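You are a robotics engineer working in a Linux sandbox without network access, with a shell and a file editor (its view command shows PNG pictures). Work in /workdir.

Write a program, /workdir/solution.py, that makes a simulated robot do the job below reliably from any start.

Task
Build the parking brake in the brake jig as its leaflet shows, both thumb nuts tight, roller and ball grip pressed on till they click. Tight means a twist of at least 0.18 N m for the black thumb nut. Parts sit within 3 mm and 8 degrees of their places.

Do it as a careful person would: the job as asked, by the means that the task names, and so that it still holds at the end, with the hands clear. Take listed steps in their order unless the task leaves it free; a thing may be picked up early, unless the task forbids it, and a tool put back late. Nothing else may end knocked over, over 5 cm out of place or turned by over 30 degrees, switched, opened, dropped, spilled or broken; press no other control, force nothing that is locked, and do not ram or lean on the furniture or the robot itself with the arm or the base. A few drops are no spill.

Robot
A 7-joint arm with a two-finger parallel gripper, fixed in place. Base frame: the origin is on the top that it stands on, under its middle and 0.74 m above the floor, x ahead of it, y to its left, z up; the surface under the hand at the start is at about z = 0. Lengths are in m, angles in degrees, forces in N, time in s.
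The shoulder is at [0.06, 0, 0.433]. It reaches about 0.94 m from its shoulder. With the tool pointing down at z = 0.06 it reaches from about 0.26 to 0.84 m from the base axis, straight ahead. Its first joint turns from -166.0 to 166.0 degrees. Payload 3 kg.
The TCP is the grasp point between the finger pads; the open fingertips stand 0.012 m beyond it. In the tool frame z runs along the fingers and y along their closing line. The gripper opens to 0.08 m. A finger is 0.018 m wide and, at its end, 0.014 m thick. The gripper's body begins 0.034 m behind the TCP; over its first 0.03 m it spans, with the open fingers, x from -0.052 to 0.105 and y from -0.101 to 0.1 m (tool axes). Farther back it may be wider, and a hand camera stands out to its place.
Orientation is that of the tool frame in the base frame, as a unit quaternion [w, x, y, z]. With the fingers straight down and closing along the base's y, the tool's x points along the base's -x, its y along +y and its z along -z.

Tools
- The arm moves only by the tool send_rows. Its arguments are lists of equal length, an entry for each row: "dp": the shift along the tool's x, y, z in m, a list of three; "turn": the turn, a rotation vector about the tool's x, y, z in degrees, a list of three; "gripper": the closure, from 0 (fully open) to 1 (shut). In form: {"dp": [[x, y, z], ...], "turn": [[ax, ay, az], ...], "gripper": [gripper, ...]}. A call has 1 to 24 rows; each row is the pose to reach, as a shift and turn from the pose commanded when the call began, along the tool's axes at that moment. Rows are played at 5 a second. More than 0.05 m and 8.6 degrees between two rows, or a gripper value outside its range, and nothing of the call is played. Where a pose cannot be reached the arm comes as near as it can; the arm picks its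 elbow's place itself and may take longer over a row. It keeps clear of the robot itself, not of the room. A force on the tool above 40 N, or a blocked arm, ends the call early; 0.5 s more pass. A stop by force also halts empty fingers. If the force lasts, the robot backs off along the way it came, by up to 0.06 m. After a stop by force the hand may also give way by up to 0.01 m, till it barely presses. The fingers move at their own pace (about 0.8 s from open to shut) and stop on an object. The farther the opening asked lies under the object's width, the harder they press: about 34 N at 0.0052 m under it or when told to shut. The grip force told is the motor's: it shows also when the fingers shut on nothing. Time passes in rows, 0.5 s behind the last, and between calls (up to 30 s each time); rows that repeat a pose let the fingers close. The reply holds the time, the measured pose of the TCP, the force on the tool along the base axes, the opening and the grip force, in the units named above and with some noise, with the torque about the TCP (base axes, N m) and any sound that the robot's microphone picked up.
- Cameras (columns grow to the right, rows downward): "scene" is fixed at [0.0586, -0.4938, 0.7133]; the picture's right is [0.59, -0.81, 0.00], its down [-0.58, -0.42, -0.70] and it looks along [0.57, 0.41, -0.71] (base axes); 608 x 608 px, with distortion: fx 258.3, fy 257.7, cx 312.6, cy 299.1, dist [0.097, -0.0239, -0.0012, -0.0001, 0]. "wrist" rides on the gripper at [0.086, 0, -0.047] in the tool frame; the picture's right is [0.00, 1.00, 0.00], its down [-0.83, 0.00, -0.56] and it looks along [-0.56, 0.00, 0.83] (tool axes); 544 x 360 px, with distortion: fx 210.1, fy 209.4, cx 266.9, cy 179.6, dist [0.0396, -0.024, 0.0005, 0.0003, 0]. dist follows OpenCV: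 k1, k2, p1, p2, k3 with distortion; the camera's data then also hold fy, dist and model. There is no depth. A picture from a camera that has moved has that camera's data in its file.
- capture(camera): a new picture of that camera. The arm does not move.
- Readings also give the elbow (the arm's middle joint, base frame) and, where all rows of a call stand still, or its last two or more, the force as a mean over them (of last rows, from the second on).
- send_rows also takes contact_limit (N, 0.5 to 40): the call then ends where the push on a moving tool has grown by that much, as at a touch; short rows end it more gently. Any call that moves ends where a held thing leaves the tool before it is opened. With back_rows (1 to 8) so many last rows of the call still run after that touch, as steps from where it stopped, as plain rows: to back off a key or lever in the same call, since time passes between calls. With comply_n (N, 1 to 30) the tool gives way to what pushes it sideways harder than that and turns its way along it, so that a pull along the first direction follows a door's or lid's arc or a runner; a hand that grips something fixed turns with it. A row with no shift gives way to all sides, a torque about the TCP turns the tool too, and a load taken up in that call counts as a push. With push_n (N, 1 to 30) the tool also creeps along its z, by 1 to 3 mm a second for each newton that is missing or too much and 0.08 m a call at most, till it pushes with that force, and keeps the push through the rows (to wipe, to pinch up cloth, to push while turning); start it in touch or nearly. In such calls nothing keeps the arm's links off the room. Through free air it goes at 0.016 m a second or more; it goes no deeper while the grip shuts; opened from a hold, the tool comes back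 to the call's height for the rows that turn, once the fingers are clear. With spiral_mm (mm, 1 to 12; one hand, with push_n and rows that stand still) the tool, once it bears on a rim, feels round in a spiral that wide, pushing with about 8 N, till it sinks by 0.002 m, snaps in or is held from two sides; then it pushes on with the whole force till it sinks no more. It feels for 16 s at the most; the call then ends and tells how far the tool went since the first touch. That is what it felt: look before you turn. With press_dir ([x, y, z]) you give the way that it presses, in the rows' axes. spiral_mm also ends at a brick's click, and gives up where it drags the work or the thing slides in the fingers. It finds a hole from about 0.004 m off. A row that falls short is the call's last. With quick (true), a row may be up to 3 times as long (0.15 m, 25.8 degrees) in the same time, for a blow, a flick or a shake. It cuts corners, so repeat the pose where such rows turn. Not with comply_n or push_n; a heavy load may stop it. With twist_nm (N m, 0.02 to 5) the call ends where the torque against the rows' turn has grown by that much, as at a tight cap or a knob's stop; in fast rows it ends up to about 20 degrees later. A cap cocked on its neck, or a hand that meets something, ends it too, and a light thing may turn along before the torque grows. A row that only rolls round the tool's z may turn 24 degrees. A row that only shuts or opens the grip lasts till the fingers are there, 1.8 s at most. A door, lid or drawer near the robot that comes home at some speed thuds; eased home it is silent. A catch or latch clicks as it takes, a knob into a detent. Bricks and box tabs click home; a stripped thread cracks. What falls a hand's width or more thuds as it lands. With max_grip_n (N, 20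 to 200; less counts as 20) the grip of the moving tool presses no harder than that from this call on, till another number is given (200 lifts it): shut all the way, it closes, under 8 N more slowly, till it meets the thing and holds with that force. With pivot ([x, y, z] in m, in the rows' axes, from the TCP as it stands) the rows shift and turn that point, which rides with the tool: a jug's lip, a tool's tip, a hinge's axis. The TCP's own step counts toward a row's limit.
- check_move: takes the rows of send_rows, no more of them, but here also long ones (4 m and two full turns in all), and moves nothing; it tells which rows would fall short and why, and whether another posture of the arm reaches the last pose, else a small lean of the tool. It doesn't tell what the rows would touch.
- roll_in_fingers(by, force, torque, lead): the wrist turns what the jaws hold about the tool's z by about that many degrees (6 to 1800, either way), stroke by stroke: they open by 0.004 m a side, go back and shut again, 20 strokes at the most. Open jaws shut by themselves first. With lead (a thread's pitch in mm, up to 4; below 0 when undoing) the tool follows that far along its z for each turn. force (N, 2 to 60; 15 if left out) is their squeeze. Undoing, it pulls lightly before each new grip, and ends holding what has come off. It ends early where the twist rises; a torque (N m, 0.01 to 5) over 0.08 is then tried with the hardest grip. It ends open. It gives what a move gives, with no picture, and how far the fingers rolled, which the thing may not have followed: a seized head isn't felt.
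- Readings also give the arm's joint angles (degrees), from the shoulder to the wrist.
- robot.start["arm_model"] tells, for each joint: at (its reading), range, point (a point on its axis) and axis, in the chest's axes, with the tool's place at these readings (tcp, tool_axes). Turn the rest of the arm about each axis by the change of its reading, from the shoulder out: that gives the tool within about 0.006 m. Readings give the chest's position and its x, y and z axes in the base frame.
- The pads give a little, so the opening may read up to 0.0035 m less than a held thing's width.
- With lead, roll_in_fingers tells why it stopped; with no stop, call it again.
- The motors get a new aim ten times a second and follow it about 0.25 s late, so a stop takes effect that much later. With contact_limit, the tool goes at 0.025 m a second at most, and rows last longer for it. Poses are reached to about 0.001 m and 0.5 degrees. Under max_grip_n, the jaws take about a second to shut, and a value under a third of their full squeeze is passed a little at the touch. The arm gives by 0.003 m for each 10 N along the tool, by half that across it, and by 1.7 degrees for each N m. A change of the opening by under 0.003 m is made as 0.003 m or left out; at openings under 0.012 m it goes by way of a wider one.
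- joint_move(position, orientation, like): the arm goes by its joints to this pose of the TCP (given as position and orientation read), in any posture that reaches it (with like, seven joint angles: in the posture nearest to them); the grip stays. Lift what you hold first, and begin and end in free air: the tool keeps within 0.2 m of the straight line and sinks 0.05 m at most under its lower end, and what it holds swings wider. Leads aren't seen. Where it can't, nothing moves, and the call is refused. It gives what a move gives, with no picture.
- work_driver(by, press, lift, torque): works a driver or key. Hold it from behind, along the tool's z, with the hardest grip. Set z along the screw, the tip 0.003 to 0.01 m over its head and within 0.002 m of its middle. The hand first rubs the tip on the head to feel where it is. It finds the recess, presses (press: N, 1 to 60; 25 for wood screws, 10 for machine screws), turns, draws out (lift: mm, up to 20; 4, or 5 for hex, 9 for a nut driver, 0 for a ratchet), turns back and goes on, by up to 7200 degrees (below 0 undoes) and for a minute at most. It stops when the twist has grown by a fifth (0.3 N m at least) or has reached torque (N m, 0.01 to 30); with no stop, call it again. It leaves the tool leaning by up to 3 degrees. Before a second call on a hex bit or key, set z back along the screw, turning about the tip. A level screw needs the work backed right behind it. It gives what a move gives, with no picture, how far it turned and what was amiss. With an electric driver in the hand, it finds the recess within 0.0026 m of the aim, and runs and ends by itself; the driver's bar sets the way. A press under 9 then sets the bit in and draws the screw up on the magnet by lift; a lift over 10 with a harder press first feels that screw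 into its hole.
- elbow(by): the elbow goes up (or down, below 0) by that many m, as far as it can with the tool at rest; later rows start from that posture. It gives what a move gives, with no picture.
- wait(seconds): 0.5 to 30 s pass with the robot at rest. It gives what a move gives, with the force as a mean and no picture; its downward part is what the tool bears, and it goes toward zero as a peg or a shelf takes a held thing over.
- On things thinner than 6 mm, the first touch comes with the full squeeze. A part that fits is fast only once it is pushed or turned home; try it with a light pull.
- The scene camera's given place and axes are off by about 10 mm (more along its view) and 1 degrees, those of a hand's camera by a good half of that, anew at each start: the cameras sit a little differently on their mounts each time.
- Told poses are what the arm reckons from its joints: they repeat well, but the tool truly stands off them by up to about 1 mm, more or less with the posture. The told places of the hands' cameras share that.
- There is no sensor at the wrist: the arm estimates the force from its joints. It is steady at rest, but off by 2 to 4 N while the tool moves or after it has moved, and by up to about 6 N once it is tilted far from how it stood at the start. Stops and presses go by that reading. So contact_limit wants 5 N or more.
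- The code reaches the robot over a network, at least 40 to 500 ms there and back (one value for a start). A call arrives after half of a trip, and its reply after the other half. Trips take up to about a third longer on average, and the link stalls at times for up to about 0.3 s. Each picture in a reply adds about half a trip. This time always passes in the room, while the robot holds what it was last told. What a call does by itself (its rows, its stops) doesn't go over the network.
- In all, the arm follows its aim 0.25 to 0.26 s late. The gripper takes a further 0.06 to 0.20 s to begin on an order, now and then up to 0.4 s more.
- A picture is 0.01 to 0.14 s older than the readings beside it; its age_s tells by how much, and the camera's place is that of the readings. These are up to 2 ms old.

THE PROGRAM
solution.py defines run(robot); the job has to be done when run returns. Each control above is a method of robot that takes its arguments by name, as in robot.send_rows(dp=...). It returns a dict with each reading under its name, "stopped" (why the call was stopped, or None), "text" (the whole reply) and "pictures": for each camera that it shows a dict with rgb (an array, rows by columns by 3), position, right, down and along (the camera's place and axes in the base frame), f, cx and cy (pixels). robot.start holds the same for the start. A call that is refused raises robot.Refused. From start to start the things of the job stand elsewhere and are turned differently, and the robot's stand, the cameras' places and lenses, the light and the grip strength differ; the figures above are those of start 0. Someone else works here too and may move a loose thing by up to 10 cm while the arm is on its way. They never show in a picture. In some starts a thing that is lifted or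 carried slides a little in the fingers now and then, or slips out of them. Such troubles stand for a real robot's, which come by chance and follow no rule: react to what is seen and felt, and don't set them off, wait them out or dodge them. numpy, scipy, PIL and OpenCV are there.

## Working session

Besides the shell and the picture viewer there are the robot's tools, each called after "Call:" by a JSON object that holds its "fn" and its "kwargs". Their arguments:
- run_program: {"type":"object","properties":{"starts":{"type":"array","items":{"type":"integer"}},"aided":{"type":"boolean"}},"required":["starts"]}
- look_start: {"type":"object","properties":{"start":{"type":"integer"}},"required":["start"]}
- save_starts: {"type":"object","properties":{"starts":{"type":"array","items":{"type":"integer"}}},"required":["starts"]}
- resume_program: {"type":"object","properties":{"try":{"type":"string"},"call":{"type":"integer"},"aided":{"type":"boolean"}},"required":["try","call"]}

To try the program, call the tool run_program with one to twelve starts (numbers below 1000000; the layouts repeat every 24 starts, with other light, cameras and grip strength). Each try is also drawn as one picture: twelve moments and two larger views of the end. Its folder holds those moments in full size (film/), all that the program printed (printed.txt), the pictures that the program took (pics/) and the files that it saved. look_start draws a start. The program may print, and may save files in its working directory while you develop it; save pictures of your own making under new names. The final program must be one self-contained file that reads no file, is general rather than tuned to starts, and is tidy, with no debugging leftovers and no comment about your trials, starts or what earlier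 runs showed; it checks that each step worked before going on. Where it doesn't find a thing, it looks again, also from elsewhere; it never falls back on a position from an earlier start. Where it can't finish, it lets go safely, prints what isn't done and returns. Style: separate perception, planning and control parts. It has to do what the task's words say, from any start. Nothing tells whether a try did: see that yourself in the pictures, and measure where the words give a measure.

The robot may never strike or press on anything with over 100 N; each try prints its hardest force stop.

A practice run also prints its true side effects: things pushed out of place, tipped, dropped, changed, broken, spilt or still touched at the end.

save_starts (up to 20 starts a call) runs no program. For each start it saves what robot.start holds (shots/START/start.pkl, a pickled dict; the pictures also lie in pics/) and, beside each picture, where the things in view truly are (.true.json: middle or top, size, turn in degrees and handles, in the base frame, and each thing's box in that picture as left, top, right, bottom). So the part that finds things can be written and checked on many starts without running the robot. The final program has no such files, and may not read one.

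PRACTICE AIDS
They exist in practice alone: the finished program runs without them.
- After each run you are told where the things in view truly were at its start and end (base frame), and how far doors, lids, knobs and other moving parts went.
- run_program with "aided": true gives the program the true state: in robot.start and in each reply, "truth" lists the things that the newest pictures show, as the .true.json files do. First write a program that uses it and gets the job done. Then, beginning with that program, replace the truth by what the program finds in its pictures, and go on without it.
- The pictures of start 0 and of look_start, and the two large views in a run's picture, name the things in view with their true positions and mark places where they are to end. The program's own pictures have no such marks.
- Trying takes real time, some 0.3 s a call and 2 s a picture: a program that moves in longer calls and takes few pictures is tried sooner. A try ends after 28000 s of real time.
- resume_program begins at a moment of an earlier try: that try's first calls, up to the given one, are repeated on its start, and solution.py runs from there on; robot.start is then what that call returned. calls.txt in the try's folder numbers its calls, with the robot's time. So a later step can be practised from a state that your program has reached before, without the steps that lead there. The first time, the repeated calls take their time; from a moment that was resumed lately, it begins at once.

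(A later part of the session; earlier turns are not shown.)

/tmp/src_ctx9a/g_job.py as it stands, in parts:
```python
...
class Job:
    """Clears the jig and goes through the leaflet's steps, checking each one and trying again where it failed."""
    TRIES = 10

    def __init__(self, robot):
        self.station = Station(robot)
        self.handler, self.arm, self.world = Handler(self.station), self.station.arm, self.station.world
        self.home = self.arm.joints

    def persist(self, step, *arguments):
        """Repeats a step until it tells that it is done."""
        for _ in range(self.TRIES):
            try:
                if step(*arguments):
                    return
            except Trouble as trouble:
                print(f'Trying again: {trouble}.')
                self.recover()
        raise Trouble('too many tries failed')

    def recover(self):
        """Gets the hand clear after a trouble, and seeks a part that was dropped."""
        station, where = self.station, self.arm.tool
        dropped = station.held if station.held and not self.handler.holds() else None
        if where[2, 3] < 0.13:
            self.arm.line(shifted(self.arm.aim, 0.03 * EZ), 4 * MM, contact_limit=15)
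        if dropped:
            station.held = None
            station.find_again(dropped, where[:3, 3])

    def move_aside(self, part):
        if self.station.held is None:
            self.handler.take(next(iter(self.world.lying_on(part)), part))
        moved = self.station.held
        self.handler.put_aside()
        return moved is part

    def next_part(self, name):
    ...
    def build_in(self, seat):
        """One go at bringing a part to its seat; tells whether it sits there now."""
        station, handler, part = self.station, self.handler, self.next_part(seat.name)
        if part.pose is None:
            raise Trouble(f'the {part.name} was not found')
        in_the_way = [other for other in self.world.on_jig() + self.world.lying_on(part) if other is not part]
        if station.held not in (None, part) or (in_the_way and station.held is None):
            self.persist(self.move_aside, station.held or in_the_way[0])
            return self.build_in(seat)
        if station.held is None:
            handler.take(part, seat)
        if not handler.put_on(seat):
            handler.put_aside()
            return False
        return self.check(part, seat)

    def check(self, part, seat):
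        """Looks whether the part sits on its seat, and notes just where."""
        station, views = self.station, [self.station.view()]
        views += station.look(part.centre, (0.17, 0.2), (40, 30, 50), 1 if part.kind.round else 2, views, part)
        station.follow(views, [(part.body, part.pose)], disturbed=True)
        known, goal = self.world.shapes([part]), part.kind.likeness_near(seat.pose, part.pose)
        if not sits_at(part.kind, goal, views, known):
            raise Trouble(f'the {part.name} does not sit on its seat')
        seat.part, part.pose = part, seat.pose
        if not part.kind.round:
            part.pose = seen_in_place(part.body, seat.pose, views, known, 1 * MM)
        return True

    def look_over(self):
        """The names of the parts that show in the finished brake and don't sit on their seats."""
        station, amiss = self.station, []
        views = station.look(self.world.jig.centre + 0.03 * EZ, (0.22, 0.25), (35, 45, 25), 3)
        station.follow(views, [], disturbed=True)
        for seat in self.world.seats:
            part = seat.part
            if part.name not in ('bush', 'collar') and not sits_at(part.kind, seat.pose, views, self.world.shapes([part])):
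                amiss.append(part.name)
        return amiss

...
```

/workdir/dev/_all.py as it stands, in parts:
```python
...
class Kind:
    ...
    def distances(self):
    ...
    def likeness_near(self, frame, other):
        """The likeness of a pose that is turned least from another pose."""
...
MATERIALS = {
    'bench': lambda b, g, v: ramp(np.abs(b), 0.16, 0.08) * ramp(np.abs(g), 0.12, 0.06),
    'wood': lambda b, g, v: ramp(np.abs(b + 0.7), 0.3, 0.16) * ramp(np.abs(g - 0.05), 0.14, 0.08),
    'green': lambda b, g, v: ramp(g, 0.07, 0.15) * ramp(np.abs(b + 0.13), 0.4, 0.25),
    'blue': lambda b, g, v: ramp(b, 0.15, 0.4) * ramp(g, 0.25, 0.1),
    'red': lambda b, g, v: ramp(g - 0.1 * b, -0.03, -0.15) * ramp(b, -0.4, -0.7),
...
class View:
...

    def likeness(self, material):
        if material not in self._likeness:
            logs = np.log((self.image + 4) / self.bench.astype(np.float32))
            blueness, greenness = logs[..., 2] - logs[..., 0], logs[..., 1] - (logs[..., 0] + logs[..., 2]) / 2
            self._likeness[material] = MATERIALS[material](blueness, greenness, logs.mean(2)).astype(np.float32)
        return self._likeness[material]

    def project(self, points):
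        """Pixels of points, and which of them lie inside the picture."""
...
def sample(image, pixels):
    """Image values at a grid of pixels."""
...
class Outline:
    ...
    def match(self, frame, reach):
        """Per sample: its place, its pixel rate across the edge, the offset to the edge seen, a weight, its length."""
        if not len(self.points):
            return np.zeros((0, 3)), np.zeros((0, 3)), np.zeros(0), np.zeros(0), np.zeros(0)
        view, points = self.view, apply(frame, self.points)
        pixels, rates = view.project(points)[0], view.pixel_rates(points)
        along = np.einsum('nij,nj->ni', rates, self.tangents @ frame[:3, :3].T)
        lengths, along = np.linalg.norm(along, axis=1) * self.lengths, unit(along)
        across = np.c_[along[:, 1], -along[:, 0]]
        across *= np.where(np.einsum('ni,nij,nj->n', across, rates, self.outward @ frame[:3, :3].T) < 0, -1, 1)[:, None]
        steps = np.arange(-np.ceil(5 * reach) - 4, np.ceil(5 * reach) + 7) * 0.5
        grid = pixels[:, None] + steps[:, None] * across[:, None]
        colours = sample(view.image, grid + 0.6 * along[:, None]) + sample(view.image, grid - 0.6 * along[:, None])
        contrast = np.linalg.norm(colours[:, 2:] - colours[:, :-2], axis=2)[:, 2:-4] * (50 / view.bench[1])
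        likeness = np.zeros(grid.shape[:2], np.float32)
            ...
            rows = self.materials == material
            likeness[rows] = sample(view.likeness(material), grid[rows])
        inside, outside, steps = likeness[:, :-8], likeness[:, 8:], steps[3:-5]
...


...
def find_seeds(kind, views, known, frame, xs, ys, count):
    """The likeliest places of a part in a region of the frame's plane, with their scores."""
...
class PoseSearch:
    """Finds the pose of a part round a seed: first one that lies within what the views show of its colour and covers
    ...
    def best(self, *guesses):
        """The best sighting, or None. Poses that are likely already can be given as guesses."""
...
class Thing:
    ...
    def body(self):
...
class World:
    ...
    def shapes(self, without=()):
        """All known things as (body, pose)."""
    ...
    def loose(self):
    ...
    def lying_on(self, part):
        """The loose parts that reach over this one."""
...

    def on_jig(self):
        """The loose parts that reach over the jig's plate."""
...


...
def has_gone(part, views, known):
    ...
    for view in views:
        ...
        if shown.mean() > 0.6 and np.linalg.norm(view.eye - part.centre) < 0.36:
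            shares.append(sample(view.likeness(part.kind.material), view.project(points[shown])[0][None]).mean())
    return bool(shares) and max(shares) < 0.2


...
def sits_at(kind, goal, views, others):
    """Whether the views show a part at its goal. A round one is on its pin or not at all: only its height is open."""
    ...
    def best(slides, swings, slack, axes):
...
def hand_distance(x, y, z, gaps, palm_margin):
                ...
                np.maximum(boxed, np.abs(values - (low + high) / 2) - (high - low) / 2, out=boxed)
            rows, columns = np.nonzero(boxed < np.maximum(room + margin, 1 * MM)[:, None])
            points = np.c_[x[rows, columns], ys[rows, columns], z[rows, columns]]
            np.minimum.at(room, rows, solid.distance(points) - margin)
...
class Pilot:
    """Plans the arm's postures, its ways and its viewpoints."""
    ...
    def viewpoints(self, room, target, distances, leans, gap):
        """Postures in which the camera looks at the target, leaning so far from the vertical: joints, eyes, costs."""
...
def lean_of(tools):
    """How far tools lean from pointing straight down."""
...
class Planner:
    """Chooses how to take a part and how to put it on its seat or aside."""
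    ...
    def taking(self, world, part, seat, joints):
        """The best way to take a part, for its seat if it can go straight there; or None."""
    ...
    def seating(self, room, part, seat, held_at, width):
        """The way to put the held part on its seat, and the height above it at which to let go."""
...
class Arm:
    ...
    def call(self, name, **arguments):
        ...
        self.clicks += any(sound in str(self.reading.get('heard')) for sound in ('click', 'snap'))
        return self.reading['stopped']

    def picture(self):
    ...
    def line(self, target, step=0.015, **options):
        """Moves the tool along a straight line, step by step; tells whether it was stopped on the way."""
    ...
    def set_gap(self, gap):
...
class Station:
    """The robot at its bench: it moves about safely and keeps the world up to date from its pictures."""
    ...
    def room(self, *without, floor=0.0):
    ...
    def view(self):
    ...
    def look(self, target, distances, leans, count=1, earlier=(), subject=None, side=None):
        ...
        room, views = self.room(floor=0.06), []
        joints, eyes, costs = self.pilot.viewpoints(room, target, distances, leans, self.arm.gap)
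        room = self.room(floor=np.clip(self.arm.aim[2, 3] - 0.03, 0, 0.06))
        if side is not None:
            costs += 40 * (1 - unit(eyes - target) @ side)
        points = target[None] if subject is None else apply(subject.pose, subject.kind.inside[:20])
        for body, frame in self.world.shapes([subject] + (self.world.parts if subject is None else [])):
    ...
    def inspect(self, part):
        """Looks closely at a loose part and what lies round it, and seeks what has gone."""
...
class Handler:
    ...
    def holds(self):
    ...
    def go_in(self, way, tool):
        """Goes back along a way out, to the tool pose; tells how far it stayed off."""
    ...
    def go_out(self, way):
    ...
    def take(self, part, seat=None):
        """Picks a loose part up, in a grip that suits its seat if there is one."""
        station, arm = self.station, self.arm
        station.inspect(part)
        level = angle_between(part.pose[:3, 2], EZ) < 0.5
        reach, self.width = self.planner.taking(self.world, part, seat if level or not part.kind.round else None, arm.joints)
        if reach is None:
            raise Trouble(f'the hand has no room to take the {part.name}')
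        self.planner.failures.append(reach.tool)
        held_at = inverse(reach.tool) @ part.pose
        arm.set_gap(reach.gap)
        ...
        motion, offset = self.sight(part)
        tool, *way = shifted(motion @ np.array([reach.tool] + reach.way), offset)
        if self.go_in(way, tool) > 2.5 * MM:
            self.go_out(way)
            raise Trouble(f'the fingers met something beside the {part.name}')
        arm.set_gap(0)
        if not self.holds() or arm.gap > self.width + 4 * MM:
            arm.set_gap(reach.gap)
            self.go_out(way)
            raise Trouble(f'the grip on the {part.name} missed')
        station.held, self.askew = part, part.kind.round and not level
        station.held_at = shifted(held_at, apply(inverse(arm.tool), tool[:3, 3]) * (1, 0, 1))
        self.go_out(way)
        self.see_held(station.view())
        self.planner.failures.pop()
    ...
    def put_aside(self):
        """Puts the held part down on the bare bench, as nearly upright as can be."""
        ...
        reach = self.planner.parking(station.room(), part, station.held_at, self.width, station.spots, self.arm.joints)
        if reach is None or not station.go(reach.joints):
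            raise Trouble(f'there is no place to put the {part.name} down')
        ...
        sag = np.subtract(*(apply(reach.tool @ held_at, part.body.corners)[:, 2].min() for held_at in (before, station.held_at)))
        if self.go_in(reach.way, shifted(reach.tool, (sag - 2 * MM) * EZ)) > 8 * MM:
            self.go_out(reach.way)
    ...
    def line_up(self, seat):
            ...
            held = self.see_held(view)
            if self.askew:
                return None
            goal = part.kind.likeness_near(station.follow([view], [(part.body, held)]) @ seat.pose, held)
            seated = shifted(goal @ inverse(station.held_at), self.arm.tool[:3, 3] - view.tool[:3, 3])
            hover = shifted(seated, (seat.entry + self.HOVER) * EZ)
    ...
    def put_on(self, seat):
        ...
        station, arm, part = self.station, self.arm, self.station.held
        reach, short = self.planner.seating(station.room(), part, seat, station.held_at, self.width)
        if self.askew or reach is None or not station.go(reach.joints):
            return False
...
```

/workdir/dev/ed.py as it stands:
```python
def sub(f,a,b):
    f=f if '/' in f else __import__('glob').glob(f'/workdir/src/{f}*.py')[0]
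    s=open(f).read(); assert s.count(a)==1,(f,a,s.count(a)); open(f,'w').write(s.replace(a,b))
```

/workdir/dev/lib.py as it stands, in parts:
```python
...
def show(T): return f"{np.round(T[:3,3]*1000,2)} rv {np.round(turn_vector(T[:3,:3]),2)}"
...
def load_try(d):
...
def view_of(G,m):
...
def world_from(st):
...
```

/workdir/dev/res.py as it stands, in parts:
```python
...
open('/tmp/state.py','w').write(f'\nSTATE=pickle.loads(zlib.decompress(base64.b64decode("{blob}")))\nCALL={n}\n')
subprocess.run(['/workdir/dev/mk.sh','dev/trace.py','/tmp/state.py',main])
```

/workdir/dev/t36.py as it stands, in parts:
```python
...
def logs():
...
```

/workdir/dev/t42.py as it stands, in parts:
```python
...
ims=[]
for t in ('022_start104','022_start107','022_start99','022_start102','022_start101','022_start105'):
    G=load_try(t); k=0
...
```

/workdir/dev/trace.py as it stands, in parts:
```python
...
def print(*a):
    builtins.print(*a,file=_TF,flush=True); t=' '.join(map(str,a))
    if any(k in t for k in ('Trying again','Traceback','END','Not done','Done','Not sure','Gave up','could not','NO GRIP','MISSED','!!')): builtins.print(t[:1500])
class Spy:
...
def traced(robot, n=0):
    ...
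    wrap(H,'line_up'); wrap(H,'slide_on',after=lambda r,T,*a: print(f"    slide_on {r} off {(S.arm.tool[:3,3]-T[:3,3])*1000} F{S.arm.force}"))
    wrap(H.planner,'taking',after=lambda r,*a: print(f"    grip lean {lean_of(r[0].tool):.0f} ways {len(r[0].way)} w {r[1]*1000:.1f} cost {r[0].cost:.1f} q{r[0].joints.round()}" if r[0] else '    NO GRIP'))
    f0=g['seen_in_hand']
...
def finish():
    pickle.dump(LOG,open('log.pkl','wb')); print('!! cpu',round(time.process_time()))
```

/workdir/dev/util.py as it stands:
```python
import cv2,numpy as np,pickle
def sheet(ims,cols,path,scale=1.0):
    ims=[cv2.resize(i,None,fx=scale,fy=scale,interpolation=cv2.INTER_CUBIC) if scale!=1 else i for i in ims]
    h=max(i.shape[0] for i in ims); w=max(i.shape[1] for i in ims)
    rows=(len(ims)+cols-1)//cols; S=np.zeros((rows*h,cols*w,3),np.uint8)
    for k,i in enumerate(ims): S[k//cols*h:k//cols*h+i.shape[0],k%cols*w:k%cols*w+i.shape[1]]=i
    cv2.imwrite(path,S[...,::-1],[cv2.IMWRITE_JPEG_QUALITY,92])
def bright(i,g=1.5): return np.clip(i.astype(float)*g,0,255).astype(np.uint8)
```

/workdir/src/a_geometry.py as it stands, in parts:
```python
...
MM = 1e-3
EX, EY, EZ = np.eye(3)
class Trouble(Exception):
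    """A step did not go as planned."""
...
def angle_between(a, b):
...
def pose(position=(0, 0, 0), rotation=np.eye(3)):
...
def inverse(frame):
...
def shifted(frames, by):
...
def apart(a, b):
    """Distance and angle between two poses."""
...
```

```bash
cd /workdir/dev; python3 - <<'E'
from lib import *
G=load_try('022_start99')
for c in G['calls']:
    if c['r'].get('stopped') and 'left' in c['r']['stopped']: print(c['n'],c['name'],repr(c['r']['stopped']), '|', c['r']['text'].split('\n')[-1])
E
python3 - <<'E'
from ed import sub
sub('d2','''            rows, columns = np.nonzero(boxed < np.maximum(room + margin, 1 * MM)[:, None])
''','''            rows, columns = np.divmod(np.flatnonzero(boxed < np.maximum(room + margin, 1 * MM)[:, None]), max(x.shape[1], 1))
''')
# memory
sub('c1','''    def likeness(self, material):
        if material''','''    def likeness(self, material, pixels=None):
        """From 0 to 1: how much the picture, or a grid of its pixels, looks like the material."""
        if material''')
sub('c1','''MATERIALS[material](blueness, greenness, logs.mean(2)).astype(np.float32)
        return self._likeness[material]
''','''(255 * MATERIALS[material](blueness, greenness, logs.mean(2))).astype(np.uint8)
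        return (self._likeness[material] if pixels is None else sample(self._likeness[material], pixels)) / np.float32(255)
''')
sub('c1','sample(view.likeness(material), grid[rows])','view.likeness(material, grid[rows])')
sub('c4','sample(view.likeness(part.kind.material), view.project(points[shown])[0][None]).mean()','view.likeness(part.kind.material, view.project(points[shown])[0][None]).mean()')
# viewpoints
sub('f1','''        joints, eyes, costs = self.pilot.viewpoints(room, target, distances, leans, self.arm.gap)
''','''        joints, eyes, costs = self.pilot.viewpoints(room, target, distances, leans, self.arm.gap)
        if len(joints) < 3 * count:
            joints, eyes, costs = self.pilot.viewpoints(room, target, distances + (distances[-1] + 0.04,),
                                                        leans + (46, 60), self.arm.gap)
''')
# slips
sub('e1','''        return self.reading['stopped']
''','''        if 'left the tool' in (self.reading['stopped'] or ''):
            self.aim = self.tool
            raise Trouble('a part slipped out of the fingers')
        return self.reading['stopped']
''')
sub('f2','''        station.inspect(part)
        level = angle_between(part.pose[:3, 2], EZ) < 0.5
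        reach, self.width = self.planner.taking(self.world, part, seat if level or not part.kind.round else None, arm.joints)
        if reach is None:
            raise Trouble(f'the hand has no room to take the {part.name}')
        self.planner.failures.append(reach.tool)
''','''        tilted = part.kind.round and angle_between(part.pose[:3, 2], EZ) > 0.5
        plan = self.planner.taking(self.world, part, None if tilted else seat, arm.joints)
        if plan is None:
            raise Trouble(f'the hand has no room to take the {part.name}')
        reach, self.width = plan.reach, plan.width
        self.planner.failures.append(reach.tool)
''')
sub('f2','''        tool, *way = shifted(motion @ np.array([reach.tool] + reach.way), offset)
''','''        tool, way, way_out = (shifted(motion @ np.array(tools), offset) for tools in (reach.tool, reach.way, plan.way_out))
''')
sub('f2','''        arm.set_gap(0)
        if not self.holds() or''','''        arm.set_gap(0)
        if plan.pinch:
            self.width = np.clip(arm.gap, max(self.width - 8 * MM, 6 * MM), self.width)
        if not self.holds() or''')
sub('f2','''station.held, self.askew = part, part.kind.round and not level''','''station.held, self.askew = part, tilted or plan.pinch''')
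sub('f2','''* (1, 0, 1))
        self.go_out(way)
''','''* (1, 0, 1))
        self.go_out(way_out)
''')
sub('f2','''        if self.go_in(reach.way, shifted(reach.tool, (sag - 2 * MM) * EZ)) > 8 * MM:''','''        if self.go_in(reach.way, shifted(reach.tool, (sag - 2 * MM) * EZ)) > 8 * MM + self.askew * part.body.radius:''')
sub('f2','''        if self.askew or reach is None or not''','''        if reach is None or not''')
sub('f2','''        reach, short = self.planner.seating(station.room(), part, seat, station.held_at, self.width)
''','''        if self.askew:
            return False
        reach, short = self.planner.seating(station.room(), part, seat, station.held_at, self.width)
''')
# job
sub('g_','''        for _ in range(self.TRIES):
            try:
                if step(*arguments):
                    return
            except Trouble as trouble:
                print(f'Trying again: {trouble}.')
                self.recover()
''','''        troubled = False
        for _ in range(self.TRIES):
            try:
                if troubled:
                    troubled = False
                    self.recover()
                if step(*arguments):
                    return
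            except Trouble as trouble:
                print(f'Trying again: {trouble}.')
                troubled = True
''')
sub('g_','TRIES = 10','TRIES = 14')
sub('g_','''        dropped = station.held if station.held and not self.handler.holds() else None
        if where[2, 3] < 0.13:
            self.arm.line(shifted(self.arm.aim, 0.03 * EZ), 4 * MM, contact_limit=15)
        if dropped:
            station.held = None
            station''','''        dropped = station.held if station.held and not self.handler.holds() else None
        if dropped:
            station.held, dropped.pose = None, None
        if where[2, 3] < 0.13:
            self.arm.line(shifted(self.arm.aim, 0.03 * EZ), 4 * MM, contact_limit=15)
        if dropped:
            station''')
sub('g_','''        if self.station.held is None:
            self.handler.take(next(iter(self.world.lying_on(part)), part))
        moved = self.station.held
        self.handler.put_aside()
        return moved is part
''','''        """One go at getting a part out of the way; tells whether it is."""
        if self.station.held is None:
            if part.pose is None or not (part in self.world.on_jig() or self.world.lies_on_another(part)):
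                return True
            first = next(iter(self.world.lying_on(part)), part)
            self.station.inspect(first)
            self.handler.take(first)
        moved = self.station.held
        self.handler.put_aside()
        return moved is part
''')
sub('c3','''    def on_jig(self):''','''    def lies_on_another(self, part):
        return any(part in self.lying_on(other) for other in self.loose())

    def on_jig(self):''')
sub('g_','''        if station.held is None:
            handler.take(part, seat)
''','''        if station.held is None:
            station.inspect(part)
            distance, angle = apart(part.pose, part.kind.likeness_near(seat.pose, part.pose))
            if distance < 2 * MM and angle < 4 and not seat.fixing:
                return self.check(part, seat)
            handler.take(part, seat)
''')
sub('g_','''        """Looks whether the part sits on its seat, and notes just where."""''','''        """Looks whether the part sits on its seat, and notes just where. One that has clicked or is tight does."""''')
sub('g_','''        if not sits_at(part.kind, goal, views, known):''','''        if not (seat.fixing or sits_at(part.kind, goal, views, known)):''')
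sub('g_',"part.name not in ('bush', 'collar') and not","part.name not in ('bush', 'collar', 'link') and not")
s=open('trace.py').read()
s=s.replace('''print(f"    grip lean {lean_of(r[0].tool):.0f} ways {len(r[0].way)} w {r[1]*1000:.1f} cost {r[0].cost:.1f} q{r[0].joints.round()}" if r[0] else''','''print(f"    grip {'PINCH '*r.pinch}lean {lean_of(r.reach.tool):.0f} ways {len(r.reach.way)} {len(r.way_out)} w {r.width*1000:.1f} cost {r.reach.cost:.1f} q{r.reach.joints.round()}" if r else''')
s=s.replace("('Trying again','Traceback','END','Not done','Done','Not sure','Gave up','could not','NO GRIP','MISSED','!!')","('Traceback','END','Done','Not sure','Gave up','could not')")
s=s.replace("print('!! cpu',round(time.process_time()))","import resource; print('END cpu',round(time.process_time()),'MB',resource.getrusage(0).ru_maxrss//1024)")
open('trace.py','w').write(s)
E
sed -n 1,75p ../src/g_job.py
```

```text
688 joint_move 'the held thing left the tool; the commanded pose is now the measured one' | stopped: the held thing left the tool; the commanded pose is now the measured one
801 joint_move 'the held thing left the tool; the commanded pose is now the measured one' | stopped: the held thing left the tool; the commanded pose is now the measured one
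955 send_rows 'stopped in row 8: the held thing left the tool; the commanded pose is now the measured one' | stopped in row 8: the held thing left the tool; the commanded pose is now the measured one


# ======================================================================================================================
# The job
# ======================================================================================================================

class Job:
    """Clears the jig and goes through the leaflet's steps, checking each one and trying again where it failed."""
    TRIES = 14

    def __init__(self, robot):
        self.station = Station(robot)
        self.handler, self.arm, self.world = Handler(self.station), self.station.arm, self.station.world
        self.home = self.arm.joints

    def persist(self, step, *arguments):
        """Repeats a step until it tells that it is done."""
        troubled = False
        for _ in range(self.TRIES):
            try:
                if troubled:
                    troubled = False
                    self.recover()
                if step(*arguments):
                    return
            except Trouble as trouble:
                print(f'Trying again: {trouble}.')
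                troubled = True
        raise Trouble('too many tries failed')

    def recover(self):
        """Gets the hand clear after a trouble, and seeks a part that was dropped."""
        station, where = self.station, self.arm.tool
        dropped = station.held if station.held and not self.handler.holds() else None
        if dropped:
            station.held, dropped.pose = None, None
        if where[2, 3] < 0.13:
            self.arm.line(shifted(self.arm.aim, 0.03 * EZ), 4 * MM, contact_limit=15)
        if dropped:
            station.find_again(dropped, where[:3, 3])

    def move_aside(self, part):
        """One go at getting a part out of the way; tells whether it is."""
        if self.station.held is None:
            if part.pose is None or not (part in self.world.on_jig() or self.world.lies_on_another(part)):
                return True
            first = next(iter(self.world.lying_on(part)), part)
            self.station.inspect(first)
            self.handler.take(first)
        moved = self.station.held
        self.handler.put_aside()
        return moved is part

    def next_part(self, name):
        """The part of this name that is easiest to get at."""
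        parts = [part for part in self.world.parts if part.name == name and part not in self.world.assembly()]
        if self.station.held in parts:
            return self.station.held
        for part in parts:
            if all(other.pose is None for other in parts):
                self.station.find_again(part)
        return min(parts, key=lambda part: np.inf if part.pose is None else len(self.world.lying_on(part))
                   + abs(np.linalg.norm(part.centre[:2]) - 0.5))

    def build_in(self, seat):
        """One go at bringing a part to its seat; tells whether it sits there now."""
        station, handler, part = self.station, self.handler, self.next_part(seat.name)
        if part.pose is None:
            raise Trouble(f'the {part.name} was not found')
        in_the_way = [other for other in self.world.on_jig() + self.world.lying_on(part) if other is not part]
        if station.held not in (None, part) or (in_the_way and station.held is None):
            self.persist(self.move_aside, station.held or in_the_way[0])
            return self.build_in(seat)
        if station.held is None:
            station.inspect(part)
```

```bash
cd /workdir/dev; cat > t48.py <<'E'
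from lib import *
import resource
mb=lambda: resource.getrusage(0).ru_maxrss//1024
print('import',mb()); st=pickle.load(open('/workdir/shots/8/start.pkl','rb')); PL=Planner(Pilot(st)); print('planner',mb())
G=load_try('022_start104'); ms=[m for m in G['views'] if m['tags'] and m['tags'][0].startswith('take_stock')]; vs=[view_of(G,m) for m in ms][1:]; print(len(vs),mb())
w=world_from(G['states'][min(G['states'])]); J=w.jig.pose; t0=time.time()
for p in w.parts:
    known=w.shapes([p]); seeds=find_seeds(p.kind,vs,known,J,*Station.BENCH,3); s=PoseSearch(p.kind,vs,known,seeds[0][1]).best(); print(p.name,round(s.score,2),show(inverse(p.kind.likeness_near(p.pose,s.pose))@s.pose),mb(),round(time.time()-t0))
E
OMP_NUM_THREADS=1 python3 t48.py; free -m; cat /sys/fs/cgroup/memory.max 2>/dev/null
```

```text
import 195
planner 195
45 270
link 0.65 [ 0.   -0.04 -0.38] rv [-0.   -0.    0.05] 375 3
cover 0.8 [-0.02 -0.02 -0.03] rv [-0. -0.  0.] 392 6
collar 0.49 [-0.03  0.06 -0.11] rv [0. 0. 0.] 392 8
collar 0.54 [ 0.01  0.02 -0.34] rv [0. 0. 0.] 392 11
lever 0.65 [-0.04  0.02 -0.66] rv [ 0.    0.   -0.02] 444 14
ball grip 0.68 [ 0.2   0.01 -0.06] rv [ 0.13 -0.47  0.  ] 444 17
bush 0.48 [ 0.22 -0.07  0.6 ] rv [0. 0. 0.] 444 19
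bush 0.46 [-0.15 -0.3   0.83] rv [0. 0. 0.] 444 22
mount 0.6 [-0.3  -0.15 -1.02] rv [ 0.    0.   -0.04] 444 25
roller 0.5 [ 0.34  0.11 45.56] rv [  62.28 -168.64   -0.  ] 444 27
thumb nut 0.73 [-0.   -0.   -0.01] rv [0. 0. 0.] 444 29
thumb nut 0.34 [0.   0.02 0.01] rv [0. 0. 0.] 444 32
shoe arm 0.53 [0.54 0.26 0.22] rv [0.1  0.31 0.05] 444 35
               total        used        free      shared  buff/cache   available
Mem:            3984         349        3526          13         339        3634
Swap:              0           0           0
```

```bash
cd /workdir; ls; wc -l src/*.py; cat dev/mk.sh
```

```text
dev
pics
runs
shots
solution.py
src
start0
   273 src/a_geometry.py
   160 src/b1_shapes.py
    51 src/b2_seats.py
   217 src/c1_views.py
   242 src/c2_search.py
    56 src/c3_world.py
    96 src/c4_checks.py
    93 src/d1_kinematics.py
   179 src/d2_room.py
   295 src/d3_grips.py
    90 src/e1_arm.py
   198 src/f1_eyes.py
   206 src/f2_hands.py
   133 src/g_job.py
  2289 total
#!/bin/bash
# mk.sh main.py : build solution.py from src + a dev main
cd /workdir; cat src/*.py "$@" > solution.py; python3 -c "import ast;ast.parse(open('solution.py').read())"
```

```bash
cd /workdir; cat dev/trace.py; cat dev/e7.py; cat src/g_job.py
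```

```text
# ---------------------------------------------------------------- dev tracing
import pickle, time, base64, zlib
np.set_printoptions(suppress=True, linewidth=200, precision=2)
TN={'mount':'studded brake mount','bush':'flanged bronze bush','lever':'long blue brake lever','shoe arm':'silver shoe arm','link':'orange toggle link','collar':'white nylon collar','cover':'grey brake cover','thumb nut':'black thumb nut','roller':'fluted shoe roller','ball grip':'red ball grip','first board':'first brake kitting board','second board':'second brake kitting board','leaflet':'brake leaflet'}
import builtins
_TF=open('trace.txt','w'); BRIEF=[]
def print(*a):
    builtins.print(*a,file=_TF,flush=True); t=' '.join(map(str,a))
    if any(k in t for k in ('Traceback','END','Done','Not sure','Gave up','could not')): builtins.print(t[:1500])
class Spy:
    def __init__(s, robot, n=0):
        s.r, s.n, s.start, s.Refused, s.truth, s.loud = robot, n, robot.start, robot.Refused, {}, False
    def __getattr__(s, name):
        def call(**a):
            s.n += 1
            try: r = getattr(s.r, name)(**a)
            except s.Refused as e:
                print(f"!! #{s.n} refused {name} {e} from {LOG['calls'][-1]['r'].get('joint angles')} to {np.round(a.get('like',0))}"); raise
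            LOG['calls'].append(dict(n=s.n,name=name,a=a,r={k:v for k,v in r.items() if k not in ('pictures','truth')}))
            if name == 'capture': s.truth = r.get('truth') or []
            elif r.get('stopped') or s.loud or name == 'roll_in_fingers' or 'spiral_mm' in a or 'heard' in r['text']:
                extra = ' / '.join(l for l in r['text'].split('\n') if l.split(':')[0] not in ('time','position','orientation','force','moment','finger_gap','gripper_force','joint angles','elbow','chest position','chest axes','truth'))
                print(f"    #{s.n} {name} {({k:v for k,v in a.items() if k not in ('dp','turn','gripper','position','orientation','like','press_dir')})} p{np.array(r['position'])*1000} F{np.array(r['force'])} M{np.array(r['moment'])} gap{r['finger_gap']*1000:.1f} {extra.replace('the force on the tool changed by as much as was asked; the commanded pose now lies on the row','touch').replace("joints allow a turn about the tool's z of",'turn')[:400]}")
            return r
        return call
def fmt(T): return f"{T[:3,3]*1000} rv{turn_vector(T[:3,:3]).round(1)}"
def state_of(job):
    S=job.station; w=job.world; things=[w.jig,w.leaflet]+w.boards+w.parts
    return dict(poses=[t.pose for t in things],seats=[w.parts.index(s.part) if s.part else None for s in w.seats],aim=job.arm.aim,askew=job.handler.askew,bench=S.bench,mounting=S.mounting,spots=S.spots,held=w.parts.index(S.held) if S.held else None,held_at=S.held_at,width=job.handler.width,closure=job.arm.closure)
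def restore(job,d):
    S=job.station; w=job.world
    for t,p in zip([w.jig,w.leaflet]+w.boards+w.parts,d['poses']): t.pose=p
    for s,k in zip(w.seats,d['seats']): s.part=None if k is None else w.parts[k]
    job.arm.aim,job.handler.askew=d['aim'],d['askew']
    S.bench,S.mounting,S.spots,S.held_at,job.handler.width,job.arm.closure=d['bench'],d['mounting'],d['spots'],d['held_at'],d['width'],d['closure']
    S.held=None if d['held'] is None else w.parts[d['held']]
LOG=dict(views=[],states={},calls=[])
def traced(robot, n=0):
    spy=Spy(robot,n); job=Job(spy); S=job.station; tags=[]; g=globals()
    def wrap(obj,name,note=None,after=None,save=False):
        f=getattr(obj,name)
        def w(*a,**k):
            label=f"{name} {' '.join(getattr(x,'name','') for x in a if hasattr(x,'name'))}"
            if save: LOG['states'][spy.n]=state_of(job)
            if note: print(f"{'  '*min(len(tags),1)}#{spy.n} t{S.arm.reading['time']:.0f} cpu{time.process_time():.0f} {label}")
            tags.append(label)
            try: r=f(*a,**k)
            finally: tags.pop()
            if after: after(r,*a)
            return r
        setattr(obj,name,w)
    def terr(part):
        ts=[t for t in spy.truth if t['name']==TN[part.name]]
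        if not ts or part.pose is None: return ''
        t=min(ts,key=lambda t:np.linalg.norm(part.centre-t['centre'])); return f"err{(part.centre-t['centre'])*1000} tilt {angle_between(part.pose[:3,2],EZ):.0f}/{t['tilt']}"
    def on_view(v): LOG['views'].append(dict(n=spy.n,tags=list(tags),gap=S.arm.gap,tool=S.arm.tool,truth=spy.truth,state={k:x for k,x in state_of(job).items() if k!='spots'}))
    wrap(S,'view',after=on_view)
    wrap(S,'accept',after=lambda r,p,s: print(f"    {'saw' if r else 'MISSED'} {p.name} score {s.score if s else 0:.2f}/{s.merit if s else 0:.2f} {'' if not r else (apply(inverse(job.world.jig.pose),p.centre)*1000).round()} {terr(p)}"))
    for n_ in ('take_stock','find_again'): wrap(S,n_,True)
    wrap(S,'inspect'); wrap(S,'tell_ends')
    wrap(job,'build_in',True,save=True); wrap(job,'recover',True)
    wrap(job,'check',after=lambda r,p,s: print(f"    built {p.name} {fmt(inverse(p.kind.likeness_near(s.pose,p.pose))@p.pose)} {terr(p)}"))
    H=job.handler
    wrap(H,'take',True,save=True); wrap(H,'put_aside',True,save=True); wrap(H,'put_on',True,save=True)
    wrap(H,'line_up'); wrap(H,'slide_on',after=lambda r,T,*a: print(f"    slide_on {r} off {(S.arm.tool[:3,3]-T[:3,3])*1000} F{S.arm.force}"))
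    wrap(H.planner,'taking',after=lambda r,*a: print(f"    grip {'PINCH '*r.pinch}lean {lean_of(r.reach.tool):.0f} ways {len(r.reach.way)} {len(r.way_out)} w {r.width*1000:.1f} cost {r.reach.cost:.1f} q{r.reach.joints.round()}" if r else '    NO GRIP'))
    f0=g['seen_in_hand']
    def sih(kind,view,held_at):
        r,sw=f0(kind,view,held_at); d=inverse(view.tool)@r.pose; c=kind.body.centre
        print(f"    #{spy.n} in hand share {r.share:.2f} {'SWUNG ' if sw else ''}moved {(apply(d,c)-apply(held_at,c))*1000} rv{turn_vector(d[:3,:3]@held_at[:3,:3].T).round(1)} gap {S.arm.gap*1000:.1f}"); return r,sw
    g['seen_in_hand']=sih
    def on_follow(r,*a):
        J=job.world.jig.pose; offs=' '.join(f"{s.name[:5]}{(inverse(s.pose)@s.part.pose)[:2,3]*1000}{yaw_of(inverse(s.pose)@s.part.pose):.1f}" for s in job.world.seats if s.part and s.name in ('mount','lever','shoe arm'))
        print(f"      view off {(apply(r,J[:3,3])-J[:3,3])*1000} rv{turn_vector(r[:3,:3])} {offs}")
    wrap(S,'follow',after=on_follow)
    wrap(H,'sight',after=lambda r,p: print(f"    sight {(apply(r[0],p.centre)-p.centre)*1000} {terr(p)}"))
    fs=g['sits_at']
    def sa(kind,goal,views,others):
        r=fs(kind,goal,views,others); fit=Fit([(kind.body,goal)],views,others,(0.05*MM,0.05*MM,3*MM,1e-4,1e-4,1e-4) if kind.round else (5*MM,)*3+(0.2,)*3,play=.2*MM)
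        print(f"      sits {kind.name} {r} share {fit.share:.2f} shown {fit.shown:.1f} {fmt(inverse(goal)@fit.pose)}"); return r
    g['sits_at']=sa
    wrap(job,'look_over',True,save=True); wrap(H,'screw_on',True,save=True); wrap(H,'press_on',True,save=True)
    return job,spy
def finish():
    pickle.dump(LOG,open('log.pkl','wb')); import resource; print('END cpu',round(time.process_time()),'MB',resource.getrusage(0).ru_maxrss//1024)
_run=run
def run(robot):
    global Job
    job,spy=traced(robot); keep=Job; Job=lambda r: job
    try: _run(robot)
    except Exception:
        import traceback; print(traceback.format_exc()[-1500:])
    Job=keep; LOG['states'][spy.n]=state_of(job); print('END',spy.n,'t',job.arm.reading['time']); finish()


# ======================================================================================================================
# The job
# ======================================================================================================================

class Job:
    """Clears the jig and goes through the leaflet's steps, checking each one and trying again where it failed."""
    TRIES = 14

    def __init__(self, robot):
        self.station = Station(robot)
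        self.handler, self.arm, self.world = Handler(self.station), self.station.arm, self.station.world
        self.home = self.arm.joints

    def persist(self, step, *arguments):
        """Repeats a step until it tells that it is done."""
        troubled = False
        for _ in range(self.TRIES):
            try:
                if troubled:
                    troubled = False
                    self.recover()
                if step(*arguments):
                    return
            except Trouble as trouble:
                print(f'Trying again: {trouble}.')
                troubled = True
        raise Trouble('too many tries failed')

    def recover(self):
        """Gets the hand clear after a trouble, and seeks a part that was dropped."""
        station, where = self.station, self.arm.tool
        dropped = station.held if station.held and not self.handler.holds() else None
        if dropped:
            station.held, dropped.pose = None, None
        if where[2, 3] < 0.13:
            self.arm.line(shifted(self.arm.aim, 0.03 * EZ), 4 * MM, contact_limit=15)
        if dropped:
            station.find_again(dropped, where[:3, 3])

    def move_aside(self, part):
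        """One go at getting a part out of the way; tells whether it is."""
        if self.station.held is None:
            if part.pose is None or not (part in self.world.on_jig() or self.world.lies_on_another(part)):
                return True
            first = next(iter(self.world.lying_on(part)), part)
            self.station.inspect(first)
            self.handler.take(first)
        moved = self.station.held
        self.handler.put_aside()
        return moved is part

    def next_part(self, name):
        """The part of this name that is easiest to get at."""
        parts = [part for part in self.world.parts if part.name == name and part not in self.world.assembly()]
        if self.station.held in parts:
            return self.station.held
        for part in parts:
            if all(other.pose is None for other in parts):
                self.station.find_again(part)
        return min(parts, key=lambda part: np.inf if part.pose is None else len(self.world.lying_on(part))
                   + abs(np.linalg.norm(part.centre[:2]) - 0.5))

    def build_in(self, seat):
        """One go at bringing a part to its seat; tells whether it sits there now."""
        station, handler, part = self.station, self.handler, self.next_part(seat.name)
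        if part.pose is None:
            raise Trouble(f'the {part.name} was not found')
        in_the_way = [other for other in self.world.on_jig() + self.world.lying_on(part) if other is not part]
        if station.held not in (None, part) or (in_the_way and station.held is None):
            self.persist(self.move_aside, station.held or in_the_way[0])
            return self.build_in(seat)
        if station.held is None:
            station.inspect(part)
            distance, angle = apart(part.pose, part.kind.likeness_near(seat.pose, part.pose))
            if distance < 2 * MM and angle < 4 and not seat.fixing:
                return self.check(part, seat)
            handler.take(part, seat)
        if not handler.put_on(seat):
            handler.put_aside()
            return False
        return self.check(part, seat)

    def check(self, part, seat):
        """Looks whether the part sits on its seat, and notes just where. One that has clicked or is tight does."""
        station, views = self.station, [self.station.view()]
        views += station.look(part.centre, (0.17, 0.2), (40, 30, 50), 1 if part.kind.round else 2, views, part)
        station.follow(views, [(part.body, part.pose)], disturbed=True)
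        known, goal = self.world.shapes([part]), part.kind.likeness_near(seat.pose, part.pose)
        if not (seat.fixing or sits_at(part.kind, goal, views, known)):
            raise Trouble(f'the {part.name} does not sit on its seat')
        seat.part, part.pose = part, seat.pose
        if not part.kind.round:
            part.pose = seen_in_place(part.body, seat.pose, views, known, 1 * MM)
        return True

    def look_over(self):
        """The names of the parts that show in the finished brake and don't sit on their seats."""
        station, amiss = self.station, []
        views = station.look(self.world.jig.centre + 0.03 * EZ, (0.22, 0.25), (35, 45, 25), 3)
        station.follow(views, [], disturbed=True)
        for seat in self.world.seats:
            part = seat.part
            if part.name not in ('bush', 'collar', 'link') and not sits_at(part.kind, seat.pose, views, self.world.shapes([part])):
                amiss.append(part.name)
        return amiss

    def build(self):
        self.persist(self.station.take_stock)
        for seat in self.world.seats:
            self.persist(self.build_in, seat)
        amiss = self.look_over()
        print(f'Not sure that these still sit right: {", ".join(amiss)}.' if amiss else 'Done: the brake is built.')

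    def withdraw(self):
        """Puts down what the hand still holds, and takes the arm back to where it began."""
        if self.station.held:
            self.handler.put_aside()
        return self.station.go(self.home)


def run(robot):
    job = Job(robot)
    try:
        job.build()
    except Trouble as trouble:
        left = [seat.name for seat in job.world.seats if not seat.part]
        print(f'Gave up: {trouble}. Not done: {", ".join(left) or "the last look"}.')
    try:
        job.persist(job.withdraw)
    except Trouble as trouble:
        print(f'The hand could not withdraw: {trouble}.')
```

```bash
cd /workdir; dev/mk.sh dev/trace.py dev/e7.py; wc solution.py
```

```text
  2384  16039 135385 solution.py
```

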